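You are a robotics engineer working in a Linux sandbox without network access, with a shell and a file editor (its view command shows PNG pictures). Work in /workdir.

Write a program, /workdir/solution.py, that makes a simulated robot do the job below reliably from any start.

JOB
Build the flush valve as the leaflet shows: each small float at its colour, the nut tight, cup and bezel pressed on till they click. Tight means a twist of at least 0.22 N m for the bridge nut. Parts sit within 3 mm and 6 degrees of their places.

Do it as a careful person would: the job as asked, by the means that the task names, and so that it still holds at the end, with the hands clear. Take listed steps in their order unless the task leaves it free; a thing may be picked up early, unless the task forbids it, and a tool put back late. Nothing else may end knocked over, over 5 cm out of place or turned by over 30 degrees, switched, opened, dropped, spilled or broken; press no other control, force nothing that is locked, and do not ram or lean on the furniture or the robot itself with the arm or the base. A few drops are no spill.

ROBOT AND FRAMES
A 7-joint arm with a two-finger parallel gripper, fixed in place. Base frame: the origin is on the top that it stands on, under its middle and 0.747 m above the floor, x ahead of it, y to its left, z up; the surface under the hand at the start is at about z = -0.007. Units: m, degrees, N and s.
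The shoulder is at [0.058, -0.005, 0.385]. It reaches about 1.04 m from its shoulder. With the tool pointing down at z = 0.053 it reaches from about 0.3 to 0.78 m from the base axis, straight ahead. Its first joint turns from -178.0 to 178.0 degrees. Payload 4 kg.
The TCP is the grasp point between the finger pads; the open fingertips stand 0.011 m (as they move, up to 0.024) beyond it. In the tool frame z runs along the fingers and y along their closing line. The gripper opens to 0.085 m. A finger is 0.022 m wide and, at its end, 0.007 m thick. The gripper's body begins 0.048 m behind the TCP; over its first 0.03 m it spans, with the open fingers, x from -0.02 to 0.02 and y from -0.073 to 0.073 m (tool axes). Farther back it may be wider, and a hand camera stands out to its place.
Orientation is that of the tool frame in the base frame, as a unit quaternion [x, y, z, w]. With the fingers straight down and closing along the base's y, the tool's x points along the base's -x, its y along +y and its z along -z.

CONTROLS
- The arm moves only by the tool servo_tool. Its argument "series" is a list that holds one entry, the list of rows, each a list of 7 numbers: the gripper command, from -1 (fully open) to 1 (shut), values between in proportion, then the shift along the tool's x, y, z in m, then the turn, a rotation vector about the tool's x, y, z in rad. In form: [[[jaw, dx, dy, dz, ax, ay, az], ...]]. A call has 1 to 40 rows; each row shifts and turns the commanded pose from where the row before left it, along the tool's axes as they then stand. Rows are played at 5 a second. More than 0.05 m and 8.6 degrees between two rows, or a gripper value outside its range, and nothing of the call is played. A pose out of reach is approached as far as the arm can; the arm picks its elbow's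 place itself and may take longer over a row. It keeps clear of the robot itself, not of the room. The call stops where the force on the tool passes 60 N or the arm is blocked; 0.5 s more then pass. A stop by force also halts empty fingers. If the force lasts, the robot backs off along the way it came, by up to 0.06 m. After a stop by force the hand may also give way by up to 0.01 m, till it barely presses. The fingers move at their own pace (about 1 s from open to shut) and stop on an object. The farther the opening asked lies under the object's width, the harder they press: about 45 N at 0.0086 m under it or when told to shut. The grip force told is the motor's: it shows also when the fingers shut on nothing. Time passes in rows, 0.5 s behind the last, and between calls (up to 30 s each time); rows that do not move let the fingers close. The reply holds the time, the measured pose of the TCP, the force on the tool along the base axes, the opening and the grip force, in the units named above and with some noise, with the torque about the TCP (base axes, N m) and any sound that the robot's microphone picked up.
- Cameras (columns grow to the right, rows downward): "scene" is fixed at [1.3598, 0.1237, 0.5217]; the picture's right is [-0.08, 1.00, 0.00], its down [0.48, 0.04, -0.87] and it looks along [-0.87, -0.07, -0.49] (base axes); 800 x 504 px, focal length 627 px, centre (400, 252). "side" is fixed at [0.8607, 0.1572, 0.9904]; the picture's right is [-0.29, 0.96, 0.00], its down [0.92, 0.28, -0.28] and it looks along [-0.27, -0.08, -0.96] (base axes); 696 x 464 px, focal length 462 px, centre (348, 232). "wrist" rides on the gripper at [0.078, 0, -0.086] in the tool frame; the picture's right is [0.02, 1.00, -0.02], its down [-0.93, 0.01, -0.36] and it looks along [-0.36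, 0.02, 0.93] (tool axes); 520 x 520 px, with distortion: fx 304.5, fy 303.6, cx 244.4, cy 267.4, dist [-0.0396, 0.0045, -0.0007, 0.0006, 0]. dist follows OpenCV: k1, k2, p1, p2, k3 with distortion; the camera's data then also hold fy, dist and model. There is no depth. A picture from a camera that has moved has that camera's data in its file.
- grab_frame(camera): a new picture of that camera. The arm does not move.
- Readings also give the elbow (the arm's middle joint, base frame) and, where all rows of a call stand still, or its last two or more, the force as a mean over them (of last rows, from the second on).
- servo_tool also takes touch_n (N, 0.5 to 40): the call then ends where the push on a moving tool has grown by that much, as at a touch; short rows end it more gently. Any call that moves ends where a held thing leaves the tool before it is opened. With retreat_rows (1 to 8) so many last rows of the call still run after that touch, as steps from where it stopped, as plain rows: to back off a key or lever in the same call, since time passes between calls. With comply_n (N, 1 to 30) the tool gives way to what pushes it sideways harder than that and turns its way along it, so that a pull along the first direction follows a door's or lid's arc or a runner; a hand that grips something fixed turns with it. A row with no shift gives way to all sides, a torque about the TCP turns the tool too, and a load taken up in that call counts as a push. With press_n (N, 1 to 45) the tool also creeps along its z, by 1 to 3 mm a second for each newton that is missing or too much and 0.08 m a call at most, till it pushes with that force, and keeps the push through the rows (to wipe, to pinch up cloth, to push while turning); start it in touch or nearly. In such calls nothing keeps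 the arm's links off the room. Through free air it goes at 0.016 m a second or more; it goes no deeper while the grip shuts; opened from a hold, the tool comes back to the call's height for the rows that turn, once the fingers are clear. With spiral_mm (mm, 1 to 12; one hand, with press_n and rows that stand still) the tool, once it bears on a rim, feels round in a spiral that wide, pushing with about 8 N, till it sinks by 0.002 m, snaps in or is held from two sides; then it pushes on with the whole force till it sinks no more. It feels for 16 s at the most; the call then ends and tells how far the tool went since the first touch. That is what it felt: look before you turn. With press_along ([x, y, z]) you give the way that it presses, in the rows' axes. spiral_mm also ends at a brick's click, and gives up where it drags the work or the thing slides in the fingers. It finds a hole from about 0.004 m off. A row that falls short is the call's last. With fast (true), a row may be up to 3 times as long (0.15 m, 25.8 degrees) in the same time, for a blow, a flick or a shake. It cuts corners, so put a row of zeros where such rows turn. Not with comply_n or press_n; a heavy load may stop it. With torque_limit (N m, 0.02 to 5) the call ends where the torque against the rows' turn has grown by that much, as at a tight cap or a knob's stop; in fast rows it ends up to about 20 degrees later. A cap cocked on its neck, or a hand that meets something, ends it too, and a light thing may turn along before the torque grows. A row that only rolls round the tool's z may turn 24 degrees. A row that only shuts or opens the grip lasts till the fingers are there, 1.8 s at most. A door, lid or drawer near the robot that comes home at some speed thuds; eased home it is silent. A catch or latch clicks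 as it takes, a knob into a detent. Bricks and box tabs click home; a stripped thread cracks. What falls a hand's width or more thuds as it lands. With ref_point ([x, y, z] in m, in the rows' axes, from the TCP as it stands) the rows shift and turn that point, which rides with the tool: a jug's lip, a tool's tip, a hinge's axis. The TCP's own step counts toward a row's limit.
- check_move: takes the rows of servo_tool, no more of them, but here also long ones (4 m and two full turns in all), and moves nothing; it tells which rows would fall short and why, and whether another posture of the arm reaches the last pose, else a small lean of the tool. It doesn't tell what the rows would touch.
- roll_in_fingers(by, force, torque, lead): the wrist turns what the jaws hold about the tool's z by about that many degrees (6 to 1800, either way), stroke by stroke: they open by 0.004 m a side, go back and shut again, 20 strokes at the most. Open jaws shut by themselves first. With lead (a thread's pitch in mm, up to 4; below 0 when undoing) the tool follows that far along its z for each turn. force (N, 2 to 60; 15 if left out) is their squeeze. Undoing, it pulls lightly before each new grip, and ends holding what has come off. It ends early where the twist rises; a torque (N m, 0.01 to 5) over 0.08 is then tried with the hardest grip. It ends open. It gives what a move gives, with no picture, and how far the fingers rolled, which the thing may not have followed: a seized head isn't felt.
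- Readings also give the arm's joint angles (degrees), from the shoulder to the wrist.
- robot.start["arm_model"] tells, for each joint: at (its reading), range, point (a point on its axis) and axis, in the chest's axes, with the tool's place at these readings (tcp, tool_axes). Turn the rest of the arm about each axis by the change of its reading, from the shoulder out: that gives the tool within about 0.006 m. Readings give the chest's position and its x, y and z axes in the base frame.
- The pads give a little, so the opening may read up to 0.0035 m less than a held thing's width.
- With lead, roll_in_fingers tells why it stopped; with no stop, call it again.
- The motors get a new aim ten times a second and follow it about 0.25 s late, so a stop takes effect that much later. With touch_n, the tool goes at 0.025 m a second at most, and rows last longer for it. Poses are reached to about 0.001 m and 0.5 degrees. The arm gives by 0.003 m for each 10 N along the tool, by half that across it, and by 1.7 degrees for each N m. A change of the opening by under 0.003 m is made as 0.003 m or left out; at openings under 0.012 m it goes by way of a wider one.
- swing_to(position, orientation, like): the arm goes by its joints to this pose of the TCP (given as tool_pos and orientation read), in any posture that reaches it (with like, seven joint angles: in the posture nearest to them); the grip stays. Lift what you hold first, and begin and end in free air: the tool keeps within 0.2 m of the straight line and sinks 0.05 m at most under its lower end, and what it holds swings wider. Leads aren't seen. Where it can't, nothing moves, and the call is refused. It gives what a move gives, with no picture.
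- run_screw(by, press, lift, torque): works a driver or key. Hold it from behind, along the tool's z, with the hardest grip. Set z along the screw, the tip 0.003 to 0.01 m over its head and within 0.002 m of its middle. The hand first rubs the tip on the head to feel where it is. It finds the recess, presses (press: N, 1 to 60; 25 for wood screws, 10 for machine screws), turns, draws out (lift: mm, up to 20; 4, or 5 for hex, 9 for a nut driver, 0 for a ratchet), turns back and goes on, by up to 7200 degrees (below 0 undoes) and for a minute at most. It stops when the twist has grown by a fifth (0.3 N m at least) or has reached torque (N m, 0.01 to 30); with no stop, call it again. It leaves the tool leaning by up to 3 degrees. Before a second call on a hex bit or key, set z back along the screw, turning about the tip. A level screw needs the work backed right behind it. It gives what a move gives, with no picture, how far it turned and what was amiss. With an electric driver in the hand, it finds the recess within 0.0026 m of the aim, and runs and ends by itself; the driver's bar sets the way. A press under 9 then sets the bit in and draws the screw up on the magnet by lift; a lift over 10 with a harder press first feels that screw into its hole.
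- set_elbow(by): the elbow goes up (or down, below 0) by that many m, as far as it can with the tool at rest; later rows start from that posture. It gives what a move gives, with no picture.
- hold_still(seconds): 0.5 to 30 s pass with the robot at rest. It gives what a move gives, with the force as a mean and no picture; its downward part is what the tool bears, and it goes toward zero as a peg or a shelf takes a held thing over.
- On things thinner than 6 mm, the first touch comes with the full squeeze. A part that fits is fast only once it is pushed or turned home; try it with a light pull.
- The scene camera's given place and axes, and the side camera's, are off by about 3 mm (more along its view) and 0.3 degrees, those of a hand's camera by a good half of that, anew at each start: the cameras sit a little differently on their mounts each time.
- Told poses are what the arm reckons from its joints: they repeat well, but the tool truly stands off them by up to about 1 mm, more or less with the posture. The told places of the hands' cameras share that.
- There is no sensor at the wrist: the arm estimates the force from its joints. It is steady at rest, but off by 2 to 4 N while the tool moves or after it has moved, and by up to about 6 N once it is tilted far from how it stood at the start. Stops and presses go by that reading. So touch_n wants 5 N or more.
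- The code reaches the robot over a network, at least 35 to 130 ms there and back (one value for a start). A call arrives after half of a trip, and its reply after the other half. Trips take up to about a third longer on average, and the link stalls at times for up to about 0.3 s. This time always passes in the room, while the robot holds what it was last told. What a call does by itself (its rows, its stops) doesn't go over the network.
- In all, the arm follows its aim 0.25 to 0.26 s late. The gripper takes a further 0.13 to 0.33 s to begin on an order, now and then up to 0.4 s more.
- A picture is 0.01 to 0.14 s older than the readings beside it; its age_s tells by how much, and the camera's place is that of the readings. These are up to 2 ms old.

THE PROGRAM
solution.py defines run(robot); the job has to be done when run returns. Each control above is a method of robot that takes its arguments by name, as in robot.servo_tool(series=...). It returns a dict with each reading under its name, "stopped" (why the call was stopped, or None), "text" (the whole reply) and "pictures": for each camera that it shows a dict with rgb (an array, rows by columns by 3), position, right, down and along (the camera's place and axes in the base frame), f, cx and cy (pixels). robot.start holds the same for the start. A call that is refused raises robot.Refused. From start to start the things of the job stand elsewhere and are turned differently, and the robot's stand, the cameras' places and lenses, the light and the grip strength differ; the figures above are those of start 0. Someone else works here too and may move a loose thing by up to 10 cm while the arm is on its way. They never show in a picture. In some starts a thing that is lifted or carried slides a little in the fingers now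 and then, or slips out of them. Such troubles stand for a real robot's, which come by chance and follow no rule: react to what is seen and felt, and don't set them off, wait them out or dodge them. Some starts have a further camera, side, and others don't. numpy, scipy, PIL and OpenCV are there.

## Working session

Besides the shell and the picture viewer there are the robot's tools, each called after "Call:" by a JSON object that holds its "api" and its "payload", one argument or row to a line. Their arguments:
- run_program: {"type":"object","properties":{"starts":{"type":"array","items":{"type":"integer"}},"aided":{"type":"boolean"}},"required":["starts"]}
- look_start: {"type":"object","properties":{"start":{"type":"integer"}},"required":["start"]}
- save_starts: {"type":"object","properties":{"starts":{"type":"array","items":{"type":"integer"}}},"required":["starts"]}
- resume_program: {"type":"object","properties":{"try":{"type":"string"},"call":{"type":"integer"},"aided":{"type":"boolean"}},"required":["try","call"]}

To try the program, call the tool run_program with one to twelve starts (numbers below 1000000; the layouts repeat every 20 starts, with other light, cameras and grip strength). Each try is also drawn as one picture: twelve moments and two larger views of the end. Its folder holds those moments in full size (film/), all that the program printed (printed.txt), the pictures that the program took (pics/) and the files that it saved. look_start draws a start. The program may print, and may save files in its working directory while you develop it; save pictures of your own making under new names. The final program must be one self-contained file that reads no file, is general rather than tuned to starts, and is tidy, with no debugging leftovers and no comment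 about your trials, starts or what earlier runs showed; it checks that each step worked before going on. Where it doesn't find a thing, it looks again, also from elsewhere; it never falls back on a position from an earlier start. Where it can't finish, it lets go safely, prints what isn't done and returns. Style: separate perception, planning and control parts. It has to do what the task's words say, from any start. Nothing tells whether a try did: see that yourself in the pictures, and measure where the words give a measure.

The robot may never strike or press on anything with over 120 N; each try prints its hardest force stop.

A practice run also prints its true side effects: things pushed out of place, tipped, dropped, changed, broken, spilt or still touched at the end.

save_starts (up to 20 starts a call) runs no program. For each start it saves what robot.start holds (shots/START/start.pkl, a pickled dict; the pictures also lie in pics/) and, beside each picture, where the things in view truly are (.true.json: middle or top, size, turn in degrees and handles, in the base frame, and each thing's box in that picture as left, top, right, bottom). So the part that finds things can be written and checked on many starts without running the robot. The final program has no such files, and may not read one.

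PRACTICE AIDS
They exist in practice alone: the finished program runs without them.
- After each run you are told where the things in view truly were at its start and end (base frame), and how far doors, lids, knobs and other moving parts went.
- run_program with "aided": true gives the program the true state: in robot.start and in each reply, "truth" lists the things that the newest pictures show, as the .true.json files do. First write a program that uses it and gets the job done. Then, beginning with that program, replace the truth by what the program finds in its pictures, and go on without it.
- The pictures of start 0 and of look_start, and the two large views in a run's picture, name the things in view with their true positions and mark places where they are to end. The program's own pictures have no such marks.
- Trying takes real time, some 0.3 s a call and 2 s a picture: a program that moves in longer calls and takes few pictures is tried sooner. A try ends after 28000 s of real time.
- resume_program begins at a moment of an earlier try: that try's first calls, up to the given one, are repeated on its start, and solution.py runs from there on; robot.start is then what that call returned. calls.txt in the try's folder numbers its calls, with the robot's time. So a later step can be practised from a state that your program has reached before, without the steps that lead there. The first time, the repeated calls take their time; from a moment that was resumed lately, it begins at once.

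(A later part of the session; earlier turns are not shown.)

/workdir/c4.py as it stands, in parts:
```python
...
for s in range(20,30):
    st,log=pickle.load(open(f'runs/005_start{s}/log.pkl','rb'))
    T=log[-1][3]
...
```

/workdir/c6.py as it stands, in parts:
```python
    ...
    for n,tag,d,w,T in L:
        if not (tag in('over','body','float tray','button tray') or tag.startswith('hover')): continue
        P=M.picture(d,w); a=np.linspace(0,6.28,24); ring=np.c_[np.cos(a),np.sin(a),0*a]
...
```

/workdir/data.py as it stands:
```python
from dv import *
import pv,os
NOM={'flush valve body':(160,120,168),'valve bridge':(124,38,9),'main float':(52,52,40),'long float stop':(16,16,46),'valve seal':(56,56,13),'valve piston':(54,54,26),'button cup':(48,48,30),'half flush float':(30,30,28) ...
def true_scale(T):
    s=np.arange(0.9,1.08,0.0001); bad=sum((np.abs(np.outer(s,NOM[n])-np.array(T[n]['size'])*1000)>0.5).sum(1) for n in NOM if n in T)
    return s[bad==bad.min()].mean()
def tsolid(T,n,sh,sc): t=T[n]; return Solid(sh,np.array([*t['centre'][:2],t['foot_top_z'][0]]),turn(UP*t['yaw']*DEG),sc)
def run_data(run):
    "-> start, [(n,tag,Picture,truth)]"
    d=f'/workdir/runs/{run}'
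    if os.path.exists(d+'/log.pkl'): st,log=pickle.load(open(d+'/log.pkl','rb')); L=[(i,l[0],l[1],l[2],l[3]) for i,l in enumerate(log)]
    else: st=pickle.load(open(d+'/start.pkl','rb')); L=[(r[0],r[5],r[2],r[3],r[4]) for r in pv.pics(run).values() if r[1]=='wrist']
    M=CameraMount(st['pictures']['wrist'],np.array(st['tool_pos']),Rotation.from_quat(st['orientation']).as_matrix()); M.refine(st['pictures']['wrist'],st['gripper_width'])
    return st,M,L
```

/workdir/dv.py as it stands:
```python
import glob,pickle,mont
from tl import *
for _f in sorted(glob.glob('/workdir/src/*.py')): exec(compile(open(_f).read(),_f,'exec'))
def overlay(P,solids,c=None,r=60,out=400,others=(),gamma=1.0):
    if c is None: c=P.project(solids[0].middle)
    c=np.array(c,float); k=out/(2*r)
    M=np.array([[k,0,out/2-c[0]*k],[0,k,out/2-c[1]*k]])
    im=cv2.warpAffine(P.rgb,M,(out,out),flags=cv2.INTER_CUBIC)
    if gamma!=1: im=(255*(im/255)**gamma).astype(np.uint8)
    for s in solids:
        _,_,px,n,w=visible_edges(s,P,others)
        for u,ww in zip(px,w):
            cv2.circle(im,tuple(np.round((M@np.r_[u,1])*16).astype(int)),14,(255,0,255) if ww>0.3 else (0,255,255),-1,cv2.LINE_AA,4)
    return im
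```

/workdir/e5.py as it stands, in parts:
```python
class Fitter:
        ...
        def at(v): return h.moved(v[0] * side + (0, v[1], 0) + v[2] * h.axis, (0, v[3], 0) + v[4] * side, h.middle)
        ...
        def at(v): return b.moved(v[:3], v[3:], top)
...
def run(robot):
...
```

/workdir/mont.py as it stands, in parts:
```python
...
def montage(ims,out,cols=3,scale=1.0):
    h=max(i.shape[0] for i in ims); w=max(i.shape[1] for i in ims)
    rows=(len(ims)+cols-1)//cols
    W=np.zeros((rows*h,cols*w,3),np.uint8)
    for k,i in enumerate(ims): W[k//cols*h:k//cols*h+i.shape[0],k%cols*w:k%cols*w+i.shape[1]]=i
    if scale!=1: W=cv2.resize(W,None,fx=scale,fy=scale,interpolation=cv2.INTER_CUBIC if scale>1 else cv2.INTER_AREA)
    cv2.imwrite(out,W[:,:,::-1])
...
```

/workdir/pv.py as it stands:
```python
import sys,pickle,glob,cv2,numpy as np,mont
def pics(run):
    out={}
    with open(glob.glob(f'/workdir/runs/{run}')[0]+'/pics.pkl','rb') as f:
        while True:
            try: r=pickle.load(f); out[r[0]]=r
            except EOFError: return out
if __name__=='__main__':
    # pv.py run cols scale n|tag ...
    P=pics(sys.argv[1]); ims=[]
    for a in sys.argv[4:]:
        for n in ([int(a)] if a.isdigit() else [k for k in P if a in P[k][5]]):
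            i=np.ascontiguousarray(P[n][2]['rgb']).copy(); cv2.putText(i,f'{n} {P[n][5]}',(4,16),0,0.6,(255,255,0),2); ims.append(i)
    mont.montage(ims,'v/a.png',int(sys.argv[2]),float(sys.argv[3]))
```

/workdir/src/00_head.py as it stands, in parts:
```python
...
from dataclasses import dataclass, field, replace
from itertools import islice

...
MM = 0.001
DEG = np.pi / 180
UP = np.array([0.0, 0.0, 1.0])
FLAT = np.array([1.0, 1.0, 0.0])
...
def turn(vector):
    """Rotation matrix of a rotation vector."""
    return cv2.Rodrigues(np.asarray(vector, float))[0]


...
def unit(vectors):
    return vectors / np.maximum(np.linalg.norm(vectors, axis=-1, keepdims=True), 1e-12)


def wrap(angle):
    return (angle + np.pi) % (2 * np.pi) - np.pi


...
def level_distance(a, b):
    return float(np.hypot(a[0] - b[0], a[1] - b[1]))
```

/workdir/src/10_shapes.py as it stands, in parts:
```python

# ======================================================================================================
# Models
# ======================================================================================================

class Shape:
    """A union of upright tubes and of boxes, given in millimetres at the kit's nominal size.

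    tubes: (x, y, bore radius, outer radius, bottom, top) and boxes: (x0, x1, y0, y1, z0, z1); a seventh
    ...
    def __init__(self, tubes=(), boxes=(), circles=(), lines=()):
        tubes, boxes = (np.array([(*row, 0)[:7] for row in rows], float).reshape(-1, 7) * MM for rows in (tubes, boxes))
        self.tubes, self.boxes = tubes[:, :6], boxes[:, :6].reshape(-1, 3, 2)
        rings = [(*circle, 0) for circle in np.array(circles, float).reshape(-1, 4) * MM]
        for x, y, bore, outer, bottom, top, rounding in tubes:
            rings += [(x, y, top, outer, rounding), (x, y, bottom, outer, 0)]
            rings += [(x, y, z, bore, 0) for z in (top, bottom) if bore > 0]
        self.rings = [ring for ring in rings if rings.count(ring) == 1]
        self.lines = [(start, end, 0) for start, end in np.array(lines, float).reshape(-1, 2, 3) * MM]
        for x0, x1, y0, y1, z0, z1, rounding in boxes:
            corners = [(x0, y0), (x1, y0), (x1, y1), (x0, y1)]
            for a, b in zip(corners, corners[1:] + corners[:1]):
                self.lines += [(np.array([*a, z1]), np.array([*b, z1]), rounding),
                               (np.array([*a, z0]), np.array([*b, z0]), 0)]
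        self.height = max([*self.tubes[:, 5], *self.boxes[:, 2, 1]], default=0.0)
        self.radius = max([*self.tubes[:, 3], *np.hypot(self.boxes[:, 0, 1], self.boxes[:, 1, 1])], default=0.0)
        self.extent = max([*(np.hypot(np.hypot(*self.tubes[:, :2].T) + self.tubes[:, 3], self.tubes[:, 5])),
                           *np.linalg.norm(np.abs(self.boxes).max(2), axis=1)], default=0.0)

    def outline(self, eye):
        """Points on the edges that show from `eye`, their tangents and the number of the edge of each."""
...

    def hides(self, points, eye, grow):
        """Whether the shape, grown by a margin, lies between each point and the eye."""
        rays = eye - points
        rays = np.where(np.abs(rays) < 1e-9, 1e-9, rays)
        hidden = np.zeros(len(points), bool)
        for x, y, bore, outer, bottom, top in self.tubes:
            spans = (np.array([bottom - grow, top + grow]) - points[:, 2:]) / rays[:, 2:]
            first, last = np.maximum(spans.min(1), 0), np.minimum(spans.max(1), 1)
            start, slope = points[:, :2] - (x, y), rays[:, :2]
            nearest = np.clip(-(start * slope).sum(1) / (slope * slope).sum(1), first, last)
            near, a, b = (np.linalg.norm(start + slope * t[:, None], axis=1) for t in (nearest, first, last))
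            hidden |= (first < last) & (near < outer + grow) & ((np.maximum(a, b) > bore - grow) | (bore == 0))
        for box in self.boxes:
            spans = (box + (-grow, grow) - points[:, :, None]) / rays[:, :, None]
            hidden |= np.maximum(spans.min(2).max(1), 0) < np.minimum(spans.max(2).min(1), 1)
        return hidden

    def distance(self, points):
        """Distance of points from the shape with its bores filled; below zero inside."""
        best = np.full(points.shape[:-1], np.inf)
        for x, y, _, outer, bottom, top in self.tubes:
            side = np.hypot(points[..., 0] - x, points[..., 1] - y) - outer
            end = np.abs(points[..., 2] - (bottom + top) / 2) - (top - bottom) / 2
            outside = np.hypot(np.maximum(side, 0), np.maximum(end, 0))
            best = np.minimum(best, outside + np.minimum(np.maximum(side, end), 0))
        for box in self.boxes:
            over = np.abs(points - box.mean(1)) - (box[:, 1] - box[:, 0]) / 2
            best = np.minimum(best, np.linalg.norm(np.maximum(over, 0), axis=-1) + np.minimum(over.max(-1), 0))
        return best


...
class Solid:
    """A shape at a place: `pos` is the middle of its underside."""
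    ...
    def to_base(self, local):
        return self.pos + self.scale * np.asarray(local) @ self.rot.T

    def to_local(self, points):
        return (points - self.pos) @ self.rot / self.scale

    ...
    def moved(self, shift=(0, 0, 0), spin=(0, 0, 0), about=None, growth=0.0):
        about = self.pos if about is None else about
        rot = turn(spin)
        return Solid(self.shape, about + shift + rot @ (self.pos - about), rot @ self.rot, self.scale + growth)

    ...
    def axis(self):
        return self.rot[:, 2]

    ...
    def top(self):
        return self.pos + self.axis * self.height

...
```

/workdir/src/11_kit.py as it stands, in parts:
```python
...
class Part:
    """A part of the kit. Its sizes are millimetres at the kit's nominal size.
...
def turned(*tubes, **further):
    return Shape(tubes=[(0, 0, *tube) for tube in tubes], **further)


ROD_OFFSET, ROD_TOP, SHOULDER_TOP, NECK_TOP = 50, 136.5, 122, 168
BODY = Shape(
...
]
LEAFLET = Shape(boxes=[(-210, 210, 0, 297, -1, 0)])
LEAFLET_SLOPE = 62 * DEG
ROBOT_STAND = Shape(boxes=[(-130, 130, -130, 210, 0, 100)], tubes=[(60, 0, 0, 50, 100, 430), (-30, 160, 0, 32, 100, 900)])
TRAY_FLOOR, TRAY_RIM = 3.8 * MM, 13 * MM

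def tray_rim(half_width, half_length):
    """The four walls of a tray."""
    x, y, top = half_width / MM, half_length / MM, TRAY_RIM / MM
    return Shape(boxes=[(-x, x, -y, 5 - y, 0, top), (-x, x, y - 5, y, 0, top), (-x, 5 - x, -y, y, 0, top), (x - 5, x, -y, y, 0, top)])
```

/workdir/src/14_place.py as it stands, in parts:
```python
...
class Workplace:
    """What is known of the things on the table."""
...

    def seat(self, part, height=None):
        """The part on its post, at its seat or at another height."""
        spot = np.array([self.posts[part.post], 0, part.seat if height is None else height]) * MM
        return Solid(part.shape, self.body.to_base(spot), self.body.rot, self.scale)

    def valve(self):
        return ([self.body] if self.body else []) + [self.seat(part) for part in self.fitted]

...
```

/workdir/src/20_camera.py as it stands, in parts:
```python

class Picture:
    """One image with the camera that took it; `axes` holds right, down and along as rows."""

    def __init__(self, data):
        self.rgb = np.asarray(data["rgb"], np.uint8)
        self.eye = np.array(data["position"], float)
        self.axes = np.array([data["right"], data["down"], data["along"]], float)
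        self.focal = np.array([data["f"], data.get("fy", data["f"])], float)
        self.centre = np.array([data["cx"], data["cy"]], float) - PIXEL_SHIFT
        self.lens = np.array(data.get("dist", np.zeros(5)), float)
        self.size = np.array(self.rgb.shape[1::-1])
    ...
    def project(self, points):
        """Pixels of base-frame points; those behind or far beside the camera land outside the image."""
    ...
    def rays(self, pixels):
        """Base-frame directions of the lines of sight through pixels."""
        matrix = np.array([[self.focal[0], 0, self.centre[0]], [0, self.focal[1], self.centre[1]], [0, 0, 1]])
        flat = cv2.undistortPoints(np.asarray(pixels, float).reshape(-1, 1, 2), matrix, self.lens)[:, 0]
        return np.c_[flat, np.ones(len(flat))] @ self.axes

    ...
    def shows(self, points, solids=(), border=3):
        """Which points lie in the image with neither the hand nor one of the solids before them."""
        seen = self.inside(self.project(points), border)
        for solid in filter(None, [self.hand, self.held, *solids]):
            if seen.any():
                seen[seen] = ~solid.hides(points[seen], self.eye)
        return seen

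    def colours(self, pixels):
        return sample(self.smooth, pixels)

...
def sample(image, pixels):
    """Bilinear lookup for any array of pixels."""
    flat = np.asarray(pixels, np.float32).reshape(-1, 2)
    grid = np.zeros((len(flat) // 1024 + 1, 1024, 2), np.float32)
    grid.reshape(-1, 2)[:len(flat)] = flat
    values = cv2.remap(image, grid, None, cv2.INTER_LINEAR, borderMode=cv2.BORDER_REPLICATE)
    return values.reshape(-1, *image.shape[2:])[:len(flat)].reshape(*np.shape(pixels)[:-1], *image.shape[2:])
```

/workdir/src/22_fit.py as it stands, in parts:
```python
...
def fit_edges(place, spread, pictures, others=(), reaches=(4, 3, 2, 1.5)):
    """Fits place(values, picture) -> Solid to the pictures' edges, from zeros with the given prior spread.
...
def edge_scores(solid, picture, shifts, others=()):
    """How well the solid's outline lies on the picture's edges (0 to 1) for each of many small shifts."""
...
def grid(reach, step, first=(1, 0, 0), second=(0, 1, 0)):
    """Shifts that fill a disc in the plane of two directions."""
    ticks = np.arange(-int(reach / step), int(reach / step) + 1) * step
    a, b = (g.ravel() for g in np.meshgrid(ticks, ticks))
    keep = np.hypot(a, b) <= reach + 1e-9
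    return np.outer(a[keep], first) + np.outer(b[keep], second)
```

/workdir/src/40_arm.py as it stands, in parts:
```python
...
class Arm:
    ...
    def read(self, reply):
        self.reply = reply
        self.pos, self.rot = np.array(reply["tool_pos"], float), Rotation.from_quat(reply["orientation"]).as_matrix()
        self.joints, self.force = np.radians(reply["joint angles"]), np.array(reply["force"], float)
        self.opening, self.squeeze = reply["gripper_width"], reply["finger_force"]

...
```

View /workdir/v/a.png

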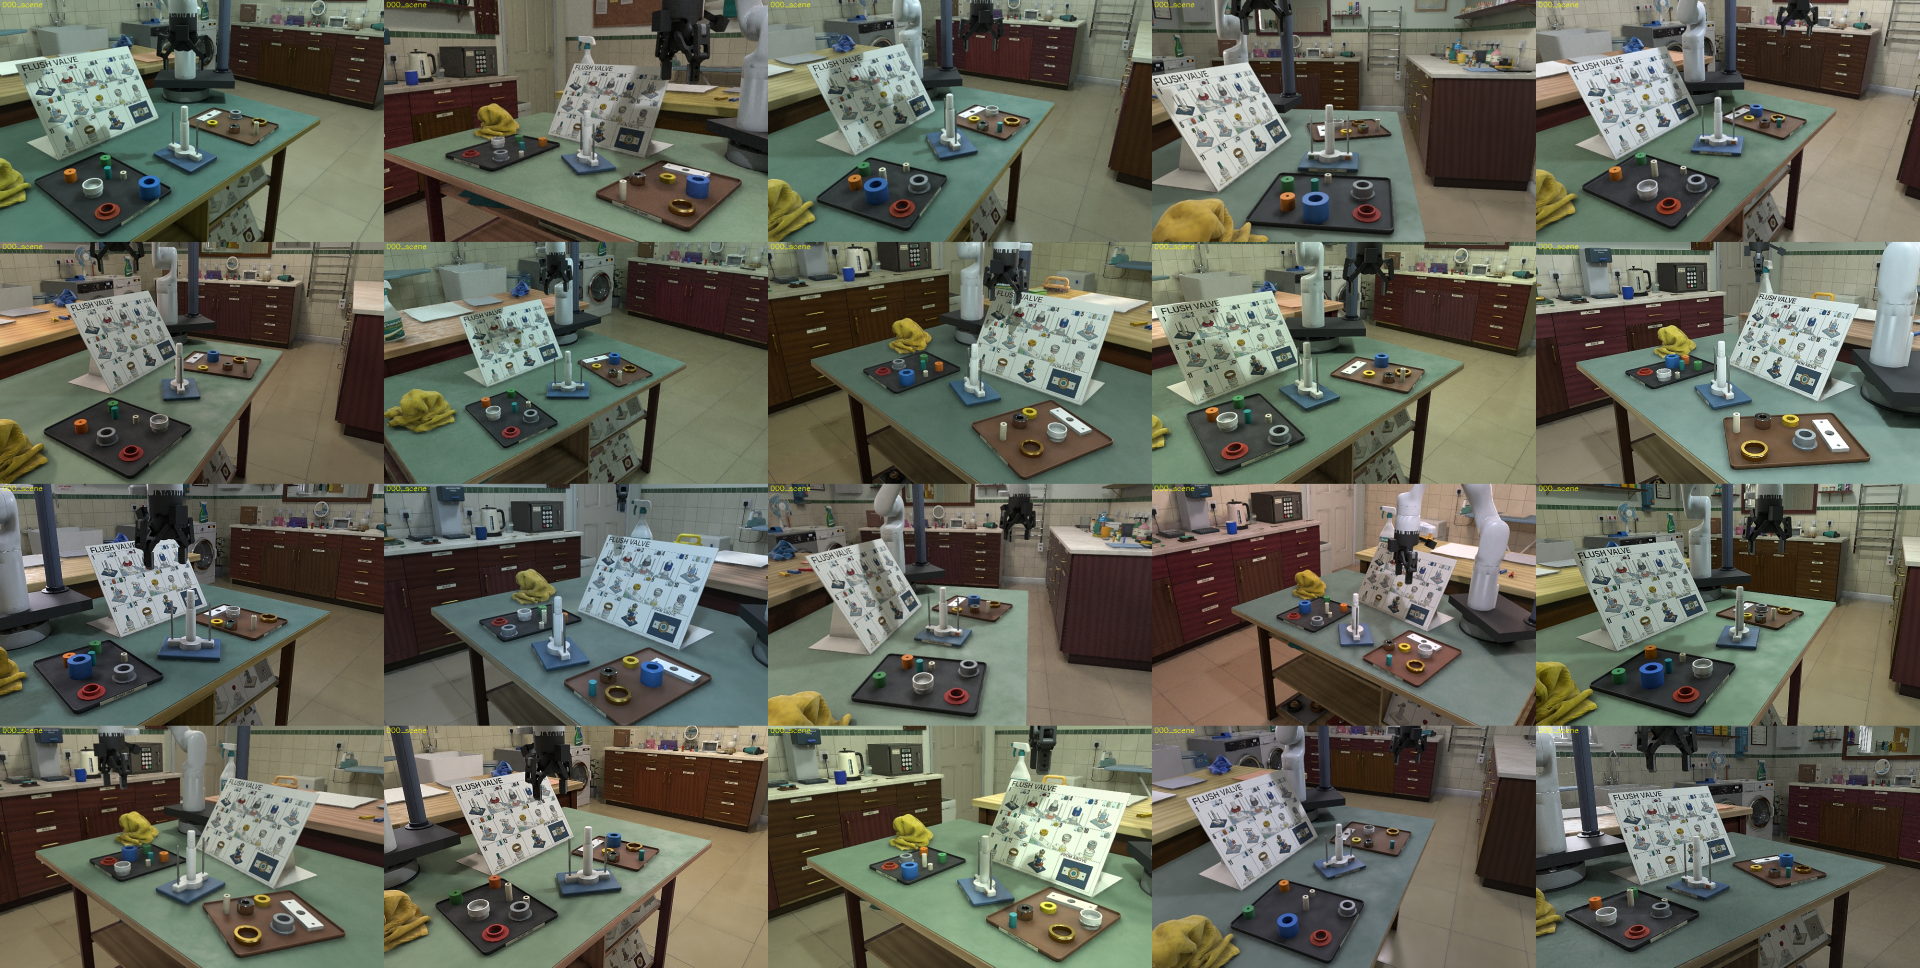

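```bash
cd /workdir && rm -rf shots/1[01][0-9]/pics/*_side.png && python3 - <<'E'
import re
p='src/11_kit.py'; s=open(p).read()
a=s.index('ROD_OFFSET, ROD_TOP'); b=s.index('LEAFLET = ')
s=s[:a]+'''ROD_OFFSET, ROD_TOP, SHOULDER_TOP, THREAD_TOP, NECK_TOP, CUP_TOP, RING_TOP = 50, 140, 122, 137, 168, 186, 199
BODY = Shape(
    tubes=[(0, 0, 0, 31, 15.3, 31), (0, 0, 0, 12.9, 31, SHOULDER_TOP, 0.01), (0, 0, 0, 10.05, SHOULDER_TOP, 165, 0.01),
           (-ROD_OFFSET, 0, 0, 2.9, 32.3, 135, 0.01), (ROD_OFFSET, 0, 0, 2.9, 32.3, 135, 0.01)],
    boxes=[(-78.2, 78.2, -58.3, 58.3, 0, 15.3, 5), (-61.5, 61.5, -11.5, 11.5, 15.3, 32.3, 2.5)],
    circles=[(0, 0, 167.9, 8.7), (-ROD_OFFSET, 0, 139.4, 1.9), (ROD_OFFSET, 0, 139.4, 1.9)])
PLATE, PLATE_COLOUR = Shape(boxes=[(-78, 78, -58, 58, 0, 12)]), (88, 118, 148)
BRIDGE = Shape(boxes=[(-62, 62, -19, 19, 0, 9)], circles=[(0, 0, 9, 10.7), (-50, 0, 9, 3.7), (50, 0, 9, 3.7)])
PARTS = [
    Part("valve seal", turned((13.9, 27.8, 0, 3.4), (13.9, 17.6, 6.2, 12.5)), (150, 66, 54), "tube", NECK_TOP, 32, 36, 7),
    Part("valve piston", turned((13.7, 27, 0, 4.7), (13.7, 21.8, 4.7, 25.6)), (140, 153, 156), "tube", NECK_TOP, 45, 44, 8),
    Part("main float", turned((13.7, 25.8, 0, 39.4)), (68, 120, 190), "tube", NECK_TOP, 71, 52, 16),
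    Part("short float stop", turned((3.5, 8, 0, 19.2)), (210, 210, 192), "orange", ROD_TOP, 32, 16, 5),
    Part("long float stop", turned((3.5, 8, 0, 45.6)), (210, 210, 192), "green", ROD_TOP, 32, 16, 20),
    Part("full flush float", turned((3.5, 14.9, 0, 27.4)), (212, 133, 60), "orange", ROD_TOP, 52, 30, 8),
    Part("half flush float", turned((3.5, 14.9, 0, 27.4)), (84, 153, 98), "green", ROD_TOP, 78, 30, 8),
    Part("valve bridge", BRIDGE, (230, 236, 237), "tube", NECK_TOP, SHOULDER_TOP, 38, 2.5, 0),
    Part("bridge nut", turned((10.5, 20, 0, 13.2)), (228, 211, 83), "tube", NECK_TOP, 131, 40, 3, 0, "screwed"),
    Part("button cup", turned((0, 21.2, 0, 15.3), (21.15, 24.05, 15.3, 29)), (192, 197, 193), "tube", NECK_TOP, 156.5, 48, 13,
         fastening="pressed"),
    Part("ring button", turned((9.55, 20.1, 0, 25)), (88, 93, 86), "tube", CUP_TOP, 173, 40.4, 15),
    Part("centre button", turned((0, 8.7, 0, 34)), (65, 153, 154), "tube", RING_TOP, 173, 17.5, 21),
    Part("button bezel", turned((24.5, 28, 0, 13), (21.3, 27.8, 13, 14.9)), (215, 195, 100), "tube", RING_TOP, 176, 57, 3,
         fastening="pressed"),
]
'''+s[b:]
open(p,'w').write(s)

p='src/10_shapes.py'; s=open(p).read()
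s=s.replace('''        rings = [(*circle, 0) for circle in np.array(circles, float).reshape(-1, 4) * MM]
''','''        rings = [(*circle, 0) for circle in np.array(circles, float).reshape(-1, 4) * MM]
        self.columns = np.array([*self.tubes, *((x, y, 0, r, z, z) for x, y, z, r, _ in rings)]).reshape(-1, 6)
''')
s=s.replace("self.height = max([*self.tubes[:, 5],","self.height = max([*self.columns[:, 5],")
s=s.replace('''        for x, y, _, outer, bottom, top in self.tubes:
            side =''','''        for x, y, _, outer, bottom, top in self.columns:
            side =''')
s=s.replace('''    def hides(self, points, eye, grow):''','''    def core(self):
        """Points within the material; wherever they show in a picture, it has the shape's colour."""
        angles = np.linspace(0, 2 * np.pi, 16, endpoint=False)
        ring = np.c_[np.cos(angles), np.sin(angles), 0 * angles]
        return np.vstack([(x, y, top - MM) + ring * (bore + outer) / 2 for x, y, bore, outer, _, top in self.tubes]
                         + [box[:, 1] * (0.8 * ring + UP) for box in self.boxes])

    def hides(self, points, eye, grow):''',1)
open(p,'w').write(s)

p='src/20_camera.py'; s=open(p).read()
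s=s.replace('''

class Picture:''','''

# ======================================================================================================
# Perception
# ======================================================================================================

class Picture:''',1)
s=s.replace('''    def colours(self, pixels):''','''    @cached_property
    def clear(self):
        """An image that is 1 where neither the hand nor the picture's border is near, and 0 elsewhere."""
        pixels = np.stack(np.meshgrid(*(np.arange(1.5, size, 4) for size in self.size)), -1)
        seen = self.shows(self.eye + 0.5 * self.rays(pixels)).reshape(pixels.shape[:2])
        return cv2.erode(cv2.resize(seen.astype(np.float32), tuple(self.size)), np.ones((5, 5)))

    def colours(self, pixels):''',1)
open(p,'w').write(s)
p='src/00_head.py'; s=open(p).read()
s=s.replace("from itertools import islice","from functools import cached_property\nfrom itertools import islice")
open(p,'w').write(s)
E
cat > src/25_topview.py <<'E'


class TopView:
    """Pictures laid onto a level plane, as a map of its colours and of the directions of the edges in it."""

    def __init__(self, pictures, area, z, cell):
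        low, high = area
        self.z, self.cell = z, cell
        self.points = np.stack(np.meshgrid(np.arange(low[0], high[0], cell), np.arange(low[1], high[1], cell), z), -1)[:, :, 0]
        edges = colours = count = 0
        for picture in pictures:
            pixels = picture.project(self.points)
            seen, rgb = (sample(picture.clear, pixels) > 0.9)[..., None], picture.colours(pixels)
            gx, gy = cv2.Sobel(rgb, -1, 1, 0) / 4, cv2.Sobel(rgb, -1, 0, 1) / 4
            # The doubled angle makes an edge count the same whichever side is the brighter.
            doubled = np.stack([(gx * gx - gy * gy).sum(-1), 2 * (gx * gy).sum(-1)], -1)
            power = np.linalg.norm(doubled, axis=-1, keepdims=True)
            grain = 8 * np.median(power[seen]) + 10 if seen.any() else 1
            edges, colours, count = edges + seen * doubled / (power + grain), colours + seen * rgb, count + seen
        self.edges, self.colours = (np.float32(total / np.maximum(count, 1)) for total in (edges, colours))

    def match(self, points, tangents):
        """For each cell, how well an outline put there lies along the edges (up to 1)."""
        cells = np.round(points[:, :2] / self.cell).astype(int)
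        reach, (tx, ty) = np.abs(cells).max(0), tangents[:, :2].T
        kernel = np.zeros((2 * reach[1] + 1, 2 * reach[0] + 1, 2), np.float32)
        np.add.at(kernel, tuple((cells + reach).T[::-1]), np.c_[ty * ty - tx * tx, -2 * tx * ty] / (tx @ tx + ty @ ty))
        return sum(cv2.filter2D(self.edges[..., k], -1, kernel[..., k], borderType=cv2.BORDER_CONSTANT) for k in (0, 1))

    def peaks(self, scores, count, apart):
        """The best cells of a stack of score maps: for each its point, its layer and its score."""
        best, layers = np.max(scores, 0), np.argmax(scores, 0)
        found = []
        for _ in range(count):
            row, column = np.unravel_index(best.argmax(), best.shape)
            found.append((self.points[row, column], layers[row, column], float(best[row, column])))
            cv2.circle(best, (int(column), int(row)), int(apart / self.cell), -1.0, -1)
        return found

    def search(self, solid, yaws, count):
        """Likely places of a solid, which stands over the origin, by its edges at the height of the plane."""
        local, tangents, _ = solid.shape.outline(solid.to_local(100 * UP))
        points, tangents = solid.to_base(local), tangents @ solid.rot.T
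        level = np.abs(points[:, 2] - self.z) < (1.5 * MM if abs(solid.axis[2]) > 0.9 else solid.radius)
        scores = [self.match(points[level] @ turn(-UP * yaw), tangents[level] @ turn(-UP * yaw)) for yaw in yaws]
        return [(solid.moved(point * FLAT, UP * yaws[layer], np.zeros(3)), score)
                for point, layer, score in self.peaks(scores, count, solid.radius)]


def around(point, reach):
    return point - reach, point + reach


def segments(ends, step):
    """Points along straight segments, with their tangents."""
    runs = [np.linspace(a, b, int(np.linalg.norm(b - a) / step)) for a, b in ends]
    return np.vstack(runs), np.vstack([np.tile(unit(run[-1] - run[0]), (len(run), 1)) for run in runs])
E
cat > d1.py <<'E'
from data import *
import time,sys
def colour_gap(solid,colour,pics):
    core=solid.to_base(solid.shape.core()); c=[p.colours(p.project(core[p.shows(core)])) for p in pics]; c=np.vstack(c)
    if not len(c): return 90,0
    c=np.median(c,0); return np.degrees(np.arccos(min(1,unit(c+8)@unit(np.array(colour,float)+8)))), c.mean()/np.mean(colour)
rows=[]
for s in range(20,30):
    st,M,L=run_data(f'005_start{s}'); T=L[-1][4]; sc=true_scale(T); tz=T['flush valve body']['foot_top_z'][0]
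    for tray in ('float tray','button tray'):
        P=[M.picture(l[2],l[3]) for l in L if l[1]==tray]
        if not P: continue
        t=time.time()
        for part in PARTS:
            so=Solid(part.shape,UP*(tz+TRAY_FLOOR),scale=sc)
            V=TopView(P,around(np.array(T[tray]['centre']),0.2),so.top[2],1.2*MM)
            for c,score in V.search(so,[0] if part.is_round else np.arange(0,180,4)*DEG,3):
                f=fit_edges(lambda v,_:c.moved(v[:3],UP*v[3]),[2*MM,2*MM,1*MM,1e-6 if part.is_round else 2*DEG],P,reaches=(2.5,1.5)); c2=c.moved(f.values[:3],UP*f.values[3])
                near=min((n for n in T if 'foot_top_z' in T[n] and 'tray' not in n),key=lambda n:level_distance(T[n]['centre'],c2.pos)); d=level_distance(T[near]['centre'],c2.pos)
                rows.append((s,part.name,near if d<0.03 else '-',d/MM,score,f.support,np.mean([edge_scores(c2,p,np.zeros((1,3)))[0] for p in P]),*colour_gap(c2,part.colour,P),f.values[2]/MM))
        print(s,tray,time.time()-t)
pickle.dump(rows,open('v/rows.pkl','wb'))
for part in PARTS:
    R=[r for r in rows if r[1]==part.name]; good=np.array([r[4:] for r in R if r[2]==part.name and r[3]<3])
    print(part.name,len(good),'min',good.min(0).round(2),'max',good.max(0).round(2))
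    for r in sorted([r for r in R if not(r[2]==part.name and r[3]<3)],key=lambda r:-r[4]-r[5]+(r[7]/25)**2)[:3]: print('      ',r[0],r[2],np.round(r[3:],2))
E
python3 d1.py
```

```text
20 float tray 1.487781286239624
20 button tray 1.4645850658416748
21 button tray 1.462393045425415
22 float tray 1.5196762084960938
22 button tray 1.5150952339172363
23 float tray 1.4531030654907227
24 float tray 1.529228687286377
24 button tray 1.4872910976409912
25 float tray 1.4626779556274414
25 button tray 1.4447057247161865
26 float tray 1.4994397163391113
26 button tray 1.4732391834259033
27 float tray 1.4895293712615967
27 button tray 1.4933569431304932
28 float tray 1.5212509632110596
28 button tray 1.4821569919586182
29 float tray 1.446368932723999
29 button tray 1.4317834377288818
valve seal 9 min [ 0.86  0.83  0.66  0.95  0.94 -1.26] max [0.92 0.89 0.74 6.97 1.21 1.22]
       26 full flush float [ 2.16  0.86  0.23  0.2  11.93  0.73 -0.1 ]
       23 full flush float [ 0.68  0.89  0.2   0.25 11.97  0.63  0.17]
       27 button bezel [ 4.51  0.66  0.34  0.48 13.04  1.01  0.52]
valve piston 9 min [ 0.96  0.86  0.69  0.61  0.91 -0.51] max [0.98 0.93 0.79 6.42 1.26 1.42]
       26 button cup [ 1.74  0.87  0.39  0.5   2.63  0.95 -0.57]
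       28 button cup [1.36 0.85 0.4  0.5  4.87 1.06 0.64]
       24 button cup [ 2.49  0.86  0.32  0.5   2.15  0.87 -0.16]
main float 10 min [ 0.97  0.91  0.72  0.99  0.79 -0.81] max [0.99 0.98 0.79 6.28 1.31 1.48]
       28 button cup [ 5.27  0.59  0.28  0.38 13.66  1.37 -0.13]
       28 valve piston [ 8.44  0.5   0.27  0.31 12.32  1.22 -0.68]
       20 valve piston [ 4.05  0.56  0.31  0.36 16.86  1.51 -0.7 ]
short float stop 9 min [ 0.96  0.89  0.77  0.26  0.95 -0.7 ] max [0.98 0.97 0.85 5.38 1.2  1.3 ]
       29 long float stop [7.9  0.51 0.47 0.4  0.74 1.01 0.33]
       21 long float stop [7.36 0.58 0.37 0.45 1.49 1.03 0.04]
       25 long float stop [5.6  0.57 0.36 0.45 1.98 1.15 0.33]
long float stop 9 min [ 0.95  0.86  0.74  0.33  0.96 -0.75] max [0.98 0.98 0.85 3.52 1.23 1.03]
       24 short float stop [ 6.22  0.97  0.31  0.33  1.38  0.93 -0.08]
       21 ring button [ 7.36  0.75  0.49  0.2  10.03  0.17  0.02]
       22 short float stop [ 9.88  0.6   0.27  0.34  0.63  0.9  -0.07]
full flush float 9 min [ 0.97  0.93  0.42  2.15  0.97 -0.78] max [0.98 0.98 0.86 7.93 1.39 1.54]
       27 half flush float [ 0.84  0.97  0.94  0.78 23.48  0.99 -0.27]
       25 bridge nut [ 8.17  0.64  0.33  0.43 11.46  1.   -0.21]
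       22 bridge nut [ 5.71  0.57  0.27  0.46  8.23  1.06 -0.26]
half flush float 9 min [ 0.96  0.94  0.7   0.31  0.95 -1.01] max [0.98 0.99 0.79 6.13 1.26 1.69]
       28 full flush float [ 0.54  0.97  0.98  0.83 22.51  1.43  1.13]
       25 full flush float [ 0.45  0.98  0.97  0.86 22.59  1.68  0.56]
       22 full flush float [ 0.9   0.98  0.97  0.83 25.77  1.28  1.54]
valve bridge 9 min [ 0.89  0.9   0.84  0.47  0.72 -1.04] max [0.98 1.   0.91 2.61 1.09 0.91]
       25 - [106.84   0.33   0.54   0.5    5.59   0.39  -0.29]
       28 bridge nut [0.24 0.39 0.38 0.38 3.53 0.51 1.41]
       28 - [45.39  0.32  0.31  0.27  0.3   0.57 -0.41]
bridge nut 9 min [ 0.97  0.86  0.8   0.44  0.84 -0.64] max [ 0.98  0.93  0.85 10.12  1.29  1.16]
       21 ring button [ 3.61  0.88  0.61  0.29 19.11  0.51  0.37]
       27 button bezel [ 0.51  0.71  0.3   0.5  12.2   0.49  0.83]
       25 valve seal [ 3.22  0.76  0.44  0.45 17.6   0.52  0.41]
button cup 8 min [ 0.93  0.83  0.73  0.32  0.93 -0.71] max [0.98 0.9  0.77 5.7  1.23 1.36]
       24 button bezel [1.88 0.86 0.4  0.65 8.04 0.46 0.74]
       24 valve piston [0.91 0.83 0.3  0.52 2.25 0.43 0.34]
       21 button bezel [ 8.66  0.82  0.31  0.56  5.44  0.48 -0.04]
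ring button 9 min [ 0.72  0.77  0.31  0.25  0.81 -0.79] max [0.89 0.93 0.61 5.9  1.09 0.58]
       29 button cup [0.3  0.75 0.41 0.5  1.62 1.61 0.13]
       25 button cup [1.74 0.72 0.42 0.5  2.73 2.09 0.35]
       24 button cup [1.45 0.78 0.29 0.5  1.6  1.58 1.89]
centre button 9 min [ 0.96  0.88  0.67  0.77  0.89 -1.01] max [0.98 0.99 0.76 6.93 1.17 0.64]
       28 long float stop [ 8.39  0.62  0.54  0.42 14.93  1.69 -0.1 ]
       28 - [98.74  0.61  0.4   0.12 12.01  1.69  0.04]
       24 long float stop [ 5.33  0.77  0.56  0.48 18.94  1.27 -0.1 ]
button bezel 9 min [ 0.97  0.87  0.83  1.27  0.96 -0.55] max [ 0.99  0.97  0.87 15.6   1.47  1.12]
       27 button cup [ 3.38  0.77  0.37  0.55 11.27  0.97 -0.27]
       27 bridge nut [ 0.94  0.63  0.33  0.42  7.28  0.56 -0.19]
       25 bridge nut [0.61 0.68 0.27 0.4  8.66 0.55 0.01]
```

```bash
cd /workdir && cat > src/26_find.py <<'E'


SURE, LIKELY = 0.68, 0.5
REACH_AREA = (-0.35, -1.05), (1.1, 1.05)


def half_turn(step):
    return np.arange(0, 180, step) * DEG


def colour_gap(solid, colour, pictures, others=()):
    """The angle between the colour that the solid has in the pictures and the one it should have."""
    core = solid.to_base(solid.shape.core())
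    seen = np.vstack([picture.colours(picture.project(core[picture.shows(core, others)])) for picture in pictures])
    return float(np.arccos(min(unit(np.median(seen, 0) + 8) @ unit(np.add(colour, 8.0)), 1))) if len(seen) else 0.0


def refine(solid, pictures, others=(), across=2 * MM, height=0.5 * MM, growth=0.0, reaches=(3, 2, 1.5)):
    """The solid shifted and turned on its support to where the pictures show it, and the fit."""
    spins = len(solid.shape.boxes) or abs(solid.axis[2]) < 0.9

    def place(values, _=None):
        return solid.moved(values[:3], UP * values[3], solid.middle, values[4])

    fit = fit_edges(place, [across, across, height, 3 * DEG if spins else 0, growth], pictures, others, reaches)
    return place(fit.values), fit


def find_leaflet(pictures, table_z):
    """The sloping leaflet, from its level bottom and top edges."""
    sheet = Solid(LEAFLET, UP * (table_z + 2 * MM), turn((LEAFLET_SLOPE, 0, 0)))
    (left, right), lengths, _ = LEAFLET.boxes[0]
    edges = [sheet.to_base([(left, y, 0), (right, y, 0)]) for y in lengths]
    views = [TopView(pictures, REACH_AREA, ends[0, 2], 6 * MM) for ends in edges]
    yaws = np.arange(0, 360, 2) * DEG
    scores = [sum(view.match(*segments([ends @ turn(-UP * yaw)], view.cell)) for view, ends in zip(views, edges))
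              for yaw in yaws]
    found = []
    for point, layer, score in views[0].peaks(scores, 12, 0.05):
        guess = sheet.moved(point * FLAT, UP * yaws[layer])
        shifts = grid(0.06, 4 * MM, guess.rot[:, 0], unit(guess.rot[:, 1] * FLAT) / 4)
        guess = guess.moved(shifts[sum(edge_scores(guess, picture, shifts) for picture in pictures).argmax()])
        guess, fit = refine(guess, pictures, across=5 * MM, height=3 * MM)
        found.append((fit.support, score, guess))
    return found


def find_trays(view, yaws, count):
    """The trays that a view at the height of their rims shows, each with its score."""
    def sides(yaw, half_gap, half_length):
        ends = [[(x, -half_length, 0), (x, half_length, 0)] for x in np.outer((-1, 1), (half_gap, half_gap - 4 * MM)).ravel()]
        return view.match(*segments(np.array(ends) @ turn(-UP * yaw), view.cell))

    widths, lengths = (np.arange(low, high, view.cell) for low, high in TRAY_HALF_SIZES)
    scores, sizes = [], []
    for yaw in yaws:
        long = np.array([sides(yaw, width, lengths[0] - 0.01) for width in widths])
        short = np.array([sides(yaw + np.pi / 2, length, widths[0] - 0.01) for length in lengths])
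        scores.append((long.max(0) + short.max(0)) / 2)
        sizes.append(np.uint8([long.argmax(0), short.argmax(0)]))
    trays = []
    for point, layer, score in view.peaks(scores, count, 2 * widths[0]):
        width, length = sizes[layer][(..., *view.cell_of(point))]
        trays.append((Solid(tray_rim(widths[width], lengths[length]), point - UP * TRAY_RIM, turn(UP * yaws[layer])), score))
    return trays


def find_body(pictures, place, area):
    """The valve's body with whatever is fitted to it, or None. Its size is measured when it is first found."""
    known = place.body is not None
    view = TopView(pictures, area, place.table_z + PLATE.height, 3 * MM)
    guesses = [guess for scale in ([place.scale] if known else [0.92, 0.96, 1.0, 1.04, 1.08])
               for guess in view.search(Solid(PLATE, UP * place.table_z, scale=scale), half_turn(4), 3)]
    found = []
    for plate, score in sorted(guesses, key=lambda guess: colour_gap(guess[0], PLATE_COLOUR, pictures) - guess[1])[:3]:
        body = replace(plate, shape=BODY)
        if known and body.rot[:, 0] @ place.body.rot[:, 0] < 0:
            body = body.moved(spin=UP * np.pi)
        freedom = {} if known else {"height": 5 * MM, "growth": 0.03}
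        body, fit = refine(body, pictures, place.with_body(body).valve()[1:], 4 * MM, reaches=(5, 4, 3, 2, 1.5), **freedom)
        found.append((fit.support, score, body))
    return found


def read_marks(body, pictures):
    """Which rod each colour mark is at, or None where the pictures don't show that."""
    xs, zs = (ticks.ravel() for ticks in np.meshgrid(np.linspace(-5, 5, 5), np.linspace(21, 27, 4)))
    contrast = []
    for picture in pictures:
        side = np.sign(body.to_local(picture.eye)[1])
        redness = []
        for end in (-ROD_OFFSET, ROD_OFFSET):
            patch = body.to_base(np.c_[end + xs, 0 * xs + 12 * side, zs] * MM)
            if picture.shows(patch).all():
                red, green, _ = picture.colours(picture.project(patch)).mean(0)
                redness.append((red - green) / (red + green))
        contrast += list(np.diff(redness))
    return contrast
E
python3 - <<'E'
p='src/11_kit.py'; s=open(p).read()
s=s.replace("TRAY_FLOOR, TRAY_RIM = 3.8 * MM, 13 * MM","TRAY_FLOOR, TRAY_RIM, TRAY_HALF_SIZES = 3.8 * MM, 12 * MM, ((0.09, 0.122), (0.122, 0.16))")
open(p,'w').write(s)
p='src/25_topview.py'; s=open(p).read()
s=s.replace('''    def match(self''','''    def cell_of(self, point):
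        return np.round((point - self.points[0, 0])[1::-1] / self.cell).astype(int)

    def match(self''')
open(p,'w').write(s)
p='src/14_place.py'; s=open(p).read()
s=s.replace('''    def seat(self''','''    def with_body(self, body):
        place = copy.copy(self)
        place.body = body
        return place

    def seat(self''')
open(p,'w').write(s)
E
cat > d2.py <<'E'
from data import *
import time,sys
for run in [f'005_start{s}' for s in range(20,30)]+[f'010_start{s}' for s in range(10,16)]:
    st,M,L=run_data(run); ov=[l for l in L if l[1]=='over']; T=L[-1][4] if run[:3]=='005' else ov[-1][4]; sc=true_scale(T); tz=T['flush valve body']['foot_top_z'][0]
    P=[M.picture(l[2],l[3]) for l in ov]; S=Picture(st['pictures']['scene']); pl=Workplace()
    t=time.time(); F=sorted(find_leaflet(P+[S],pl.table_z),key=lambda f:-f[0]); t1=time.time()-t
    if 'flush valve leaflet' in T:
        Lf=tsolid(T,'flush valve leaflet',LEAFLET,1); p=Lf.to_base([0,-.0965,.002])
        print(run,'leaflet %.1fs'%t1,T['flush valve leaflet']['size'],[(round(f[0],2),round(f[1],2),int(level_distance(f[2].pos,p)/MM),int(wrap(f[2].yaw-Lf.yaw)/DEG)) for f in F[:5]])
    t=time.time(); F=find_trays(TopView(P,REACH_AREA,pl.table_z+TRAY_RIM,6*MM),half_turn(4),3); o=[]
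    for tr,score in F:
        n=min([n for n in T if 'tray' in n],key=lambda n:level_distance(T[n]['centre'],tr.pos)); o.append((round(score,2),int(level_distance(T[n]['centre'],tr.pos)/MM),int(wrap(2*(tr.yaw-T[n]['yaw']*DEG))/2/DEG)))
    print('    trays %.1fs'%(time.time()-t),o)
    t=time.time(); F=find_body(P,pl,REACH_AREA); B=tsolid(T,'flush valve body',BODY,sc)
    print('    body %.1fs'%(time.time()-t),[(round(f[0],2),round(f[1],2),((f[2].pos-B.pos)/MM).round().tolist(),int(wrap(2*(f[2].yaw-B.yaw))/2/DEG),round(float(f[2].scale-sc),3)) for f in F])
    PB=[M.picture(l[2],l[3]) for l in L if l[1]=='body']
    if PB:
        b,f=refine(max(F,key=lambda f:f[0])[2],PB,across=3*MM,height=3*MM,growth=0.02,reaches=(5,4,3,2,1.5))
        print('    close %.2f'%f.support,(b.pos-B.pos)/MM,round(b.scale-sc,4),'marks',np.array(read_marks(b,PB))*np.sign(b.rot[:,0]@B.rot[:,0]))
E
python3 d2.py
```

```text
005_start20 leaflet 3.1s [0.42, 0.193, 0.265] [(0.45, 1.45, 687, -131), (0.43, 1.37, 687, -131), (0.37, 1.3, 712, 57), (0.35, 1.27, 808, 57), (0.32, 1.32, 753, 31)]
    trays 5.0s [(0.78, 4, 0), (0.71, 6, -2), (0.45, 227, -2)]
    body 5.8s [(0.78, 0.61, [-1.0, -1.0, 1.0], 0, -0.002), (0.78, 0.57, [-1.0, -1.0, 1.0], 0, -0.001), (0.42, 0.54, [-1.0, -6.0, -2.0], 0, 0.052)]
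    close 0.79 [-0.6067  0.0876 -0.2406] -0.0012 marks [0.0085 0.3134]
005_start21 leaflet 3.0s [0.42, 0.193, 0.265] [(0.58, 1.27, 1091, 7), (0.54, 1.35, 1011, 7), (0.53, 1.34, 941, 6), (0.53, 1.19, 862, 7), (0.47, 1.4, 994, 7)]
    trays 4.7s [(0.8, 540, 6), (0.8, 1, -1), (0.55, 233, 6)]
    body 5.4s [(0.88, 0.76, [-1.0, 1.0, 1.0], 0, -0.007), (0.87, 0.74, [-1.0, 1.0, 1.0], 0, -0.007), (0.87, 0.68, [-1.0, 1.0, 1.0], 0, -0.007)]
    close 0.73 [-0.4535  0.5783  0.6013] -0.004 marks [0.0115 0.3763]
005_start22 leaflet 3.1s [0.42, 0.193, 0.265] [(0.4, 1.32, 463, -179), (0.38, 1.35, 471, 46), (0.35, 1.32, 372, 45), (0.34, 1.32, 469, -141), (0.33, 1.39, 409, 46)]
    trays 4.6s [(0.91, 1, 0), (0.88, 2, 2), (0.54, 363, 83)]
    body 5.5s [(0.63, 0.66, [-0.0, -0.0, 1.0], 0, 0.0), (0.63, 0.61, [-0.0, -0.0, 1.0], 0, -0.001), (0.25, 0.55, [274.0, -173.0, 0.0], 46, -0.073)]
    close 0.78 [ 0.2996 -0.711   0.8426] -0.0021 marks [-0.0055  0.3754]
005_start23 leaflet 2.9s [0.42, 0.193, 0.265] [(0.59, 1.25, 429, -172), (0.56, 1.27, 449, -173), (0.48, 1.27, 570, 53), (0.43, 1.21, 637, 52), (0.43, 1.22, 516, 52)]
    trays 4.7s [(0.8, 520, 19), (0.59, 1, 0), (0.48, 1270, 83)]
    body 5.5s [(0.79, 0.7, [-0.0, 0.0, 1.0], 0, -0.001), (0.79, 0.59, [-0.0, 0.0, 1.0], 0, -0.001), (0.79, 0.58, [-0.0, 0.0, 1.0], 0, -0.0)]
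    close 0.79 [ 0.0999 -0.4392  0.9417] 0.0013 marks [-0.0027  0.3809]
005_start24 leaflet 2.9s [0.42, 0.193, 0.265] [(0.36, 1.14, 723, 147), (0.29, 1.14, 716, -42), (0.24, 1.11, 843, -34), (0.24, 1.16, 906, -72), (0.23, 1.25, 891, -71)]
    trays 4.7s [(0.85, 8, -1), (0.84, 4, 1), (0.6, 208, 2)]
    body 5.5s [(0.76, 0.73, [-1.0, -0.0, 4.0], 0, -0.017), (0.76, 0.66, [-1.0, -0.0, 4.0], 0, -0.016), (0.76, 0.67, [-1.0, -0.0, 4.0], 0, -0.017)]
    close 0.75 [-1.4158  0.3636  0.2304] -0.0002 marks [-0.0017  0.2719]
005_start25 leaflet 3.0s [0.42, 0.193, 0.265] [(0.38, 1.51, 594, 43), (0.38, 1.24, 621, -119), (0.33, 1.31, 591, 44), (0.32, 1.3, 434, 44), (0.31, 1.19, 400, 43)]
    trays 4.5s [(0.85, 1, -1), (0.83, 5, -2), (0.53, 209, -5)]
    body 5.3s [(0.82, 0.69, [-74.0, -62.0, -0.0], -1, 0.0), (0.82, 0.64, [-74.0, -62.0, -0.0], -1, 0.001), (0.82, 0.56, [-74.0, -62.0, -0.0], -1, 0.001)]
    close 0.48 [-74.219  -62.1706  -1.5407] 0.0012 marks [-0.0037  0.0037]
005_start26 leaflet 2.8s [0.42, 0.193, 0.265] [(0.45, 1.32, 671, -141), (0.43, 1.34, 627, -140), (0.37, 1.3, 452, -147), (0.34, 1.41, 728, -147), (0.33, 1.32, 706, 36)]
    trays 4.5s [(0.84, 4, 1), (0.82, 5, -1), (0.56, 207, 9)]
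    body 5.3s [(0.78, 0.7, [2.0, -1.0, 0.0], 0, -0.005), (0.75, 0.67, [2.0, -1.0, 1.0], 0, -0.008), (0.78, 0.64, [2.0, -1.0, -0.0], 0, 0.001)]
    close 0.85 [ 0.5654 -0.1659  0.5334] 0.0 marks [0.005  0.3969]
005_start27 leaflet 2.9s [0.42, 0.193, 0.265] [(0.59, 1.25, 5, 1), (0.47, 1.21, 649, 34), (0.44, 1.35, 544, 33), (0.42, 1.5, 528, 33), (0.39, 1.21, 375, 31)]
    trays 4.5s [(0.78, 6, 2), (0.7, 4, 0), (0.55, 251, 3)]
    body 5.4s [(0.79, 0.71, [-0.0, -0.0, -1.0], 0, 0.005), (0.79, 0.61, [-0.0, -0.0, -1.0], 0, 0.005), (0.79, 0.56, [-0.0, -0.0, -1.0], 0, 0.006)]
    close 0.80 [0.3363 0.359  1.7051] -0.0028 marks [0.0003 0.3494]
005_start28 leaflet 2.9s [0.42, 0.193, 0.265] [(0.41, 1.15, 587, -138), (0.4, 1.25, 608, -138), (0.33, 1.17, 450, -148), (0.32, 1.18, 540, 41), (0.31, 1.16, 412, -145)]
    trays 4.4s [(0.83, 3, 0), (0.79, 1, 0), (0.45, 225, -11)]
    body 5.6s [(0.81, 0.66, [-0.0, -0.0, -0.0], 0, 0.001), (0.81, 0.63, [-0.0, -0.0, -0.0], 0, 0.001), (0.81, 0.54, [-0.0, -0.0, -0.0], 0, 0.001)]
    close 0.74 [-0.0063 -0.0498  0.2343] 0.0011 marks [0.0041 0.4072]
005_start29 leaflet 2.9s [0.42, 0.193, 0.265] [(0.37, 1.44, 705, 153), (0.33, 1.24, 753, -48), (0.32, 1.4, 828, -35), (0.3, 1.32, 616, 154), (0.26, 1.28, 828, 106)]
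    trays 4.6s [(0.83, 4, -1), (0.79, 5, 2), (0.47, 187, -53)]
    body 5.4s [(0.86, 0.73, [-0.0, 0.0, -1.0], 0, -0.004), (0.86, 0.7, [-0.0, 0.0, -1.0], 0, -0.004), (0.86, 0.64, [-0.0, 0.0, -1.0], 0, -0.004)]
    close 0.84 [-0.4818 -0.184  -0.5624] 0.0004 marks [-0.0098  0.3536]
010_start10 leaflet 2.7s [0.42, 0.193, 0.265] [(0.51, 1.36, 387, 55), (0.48, 1.21, 501, 55), (0.46, 1.29, 432, 55), (0.39, 1.26, 339, 55), (0.36, 1.26, 367, -141)]
    trays 4.5s [(0.92, 2, 0), (0.86, 523, 8), (0.65, 252, 4)]
    body 5.1s [(0.58, 0.63, [-2.0, -1.0, -3.0], 0, 0.061), (0.72, 0.6, [1.0, 1.0, 0.0], 0, 0.006), (0.24, 0.52, [-131.0, -297.0, -3.0], -43, -0.048)]
010_start11 leaflet 2.7s [0.42, 0.193, 0.265] [(0.43, 1.37, 671, 53), (0.42, 1.29, 668, 53), (0.39, 1.52, 571, 43), (0.36, 1.39, 633, 41), (0.35, 1.3, 436, 41)]
    trays 4.5s [(0.86, 471, 1), (0.83, 0, 1), (0.59, 252, -87)]
    body 5.0s [(0.89, 0.79, [-1.0, -0.0, -0.0], 0, -0.002), (0.89, 0.75, [-1.0, -0.0, -0.0], 0, -0.002), (0.9, 0.69, [-1.0, -0.0, -0.0], 0, -0.001)]
010_start12 leaflet 2.7s [0.42, 0.193, 0.265] [(0.54, 1.4, 574, 39), (0.52, 1.3, 634, 38), (0.48, 1.23, 606, 40), (0.43, 1.35, 476, 39), (0.39, 1.23, 466, 41)]
    trays 4.5s [(0.85, 520, 18), (0.78, 2, -2), (0.51, 331, 18)]
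    body 5.0s [(0.82, 0.71, [0.0, -1.0, -2.0], 0, 0.002), (0.82, 0.67, [0.0, -1.0, -2.0], 0, 0.001), (0.82, 0.58, [0.0, -1.0, -2.0], 0, 0.003)]
010_start13 leaflet 2.6s [0.42, 0.193, 0.265] [(0.37, 1.43, 849, -49), (0.32, 1.59, 767, -48), (0.31, 1.42, 742, 164), (0.31, 1.36, 708, 146), (0.3, 1.63, 668, -48)]Traceback (most recent call last):
  File "/workdir/d2.py", line 12, in <module>
    n=min([n for n in T if 'tray' in n],key=lambda n:level_distance(T[n]['centre'],tr.pos)); o.append((round(score,2),int(level_distance(T[n]['centre'],tr.pos)/MM),int(wrap(2*(tr.yaw-T[n]['yaw']*DEG))/2/DEG)))
ValueError: min() iterable argument is empty
```

```bash
cd /workdir && cat > d3.py <<'E'
from data import *
ims=[]
for run in ['005_start20','005_start21','010_start13']:
    st,M,L=run_data(run); ov=[l for l in L if l[1]=='over']
    P=[M.picture(l[2],l[3]) for l in ov]
    for z in (0.0,0.258):
        V=TopView(P,REACH_AREA,z,4*MM); ims+= [np.uint8(V.colours),np.uint8(np.repeat(np.linalg.norm(V.edges,axis=-1,keepdims=True),3,-1)*255)]
mont.montage(ims,'v/a.png',6,0.85)
E
python3 d3.py
```

```text
(no output)
```

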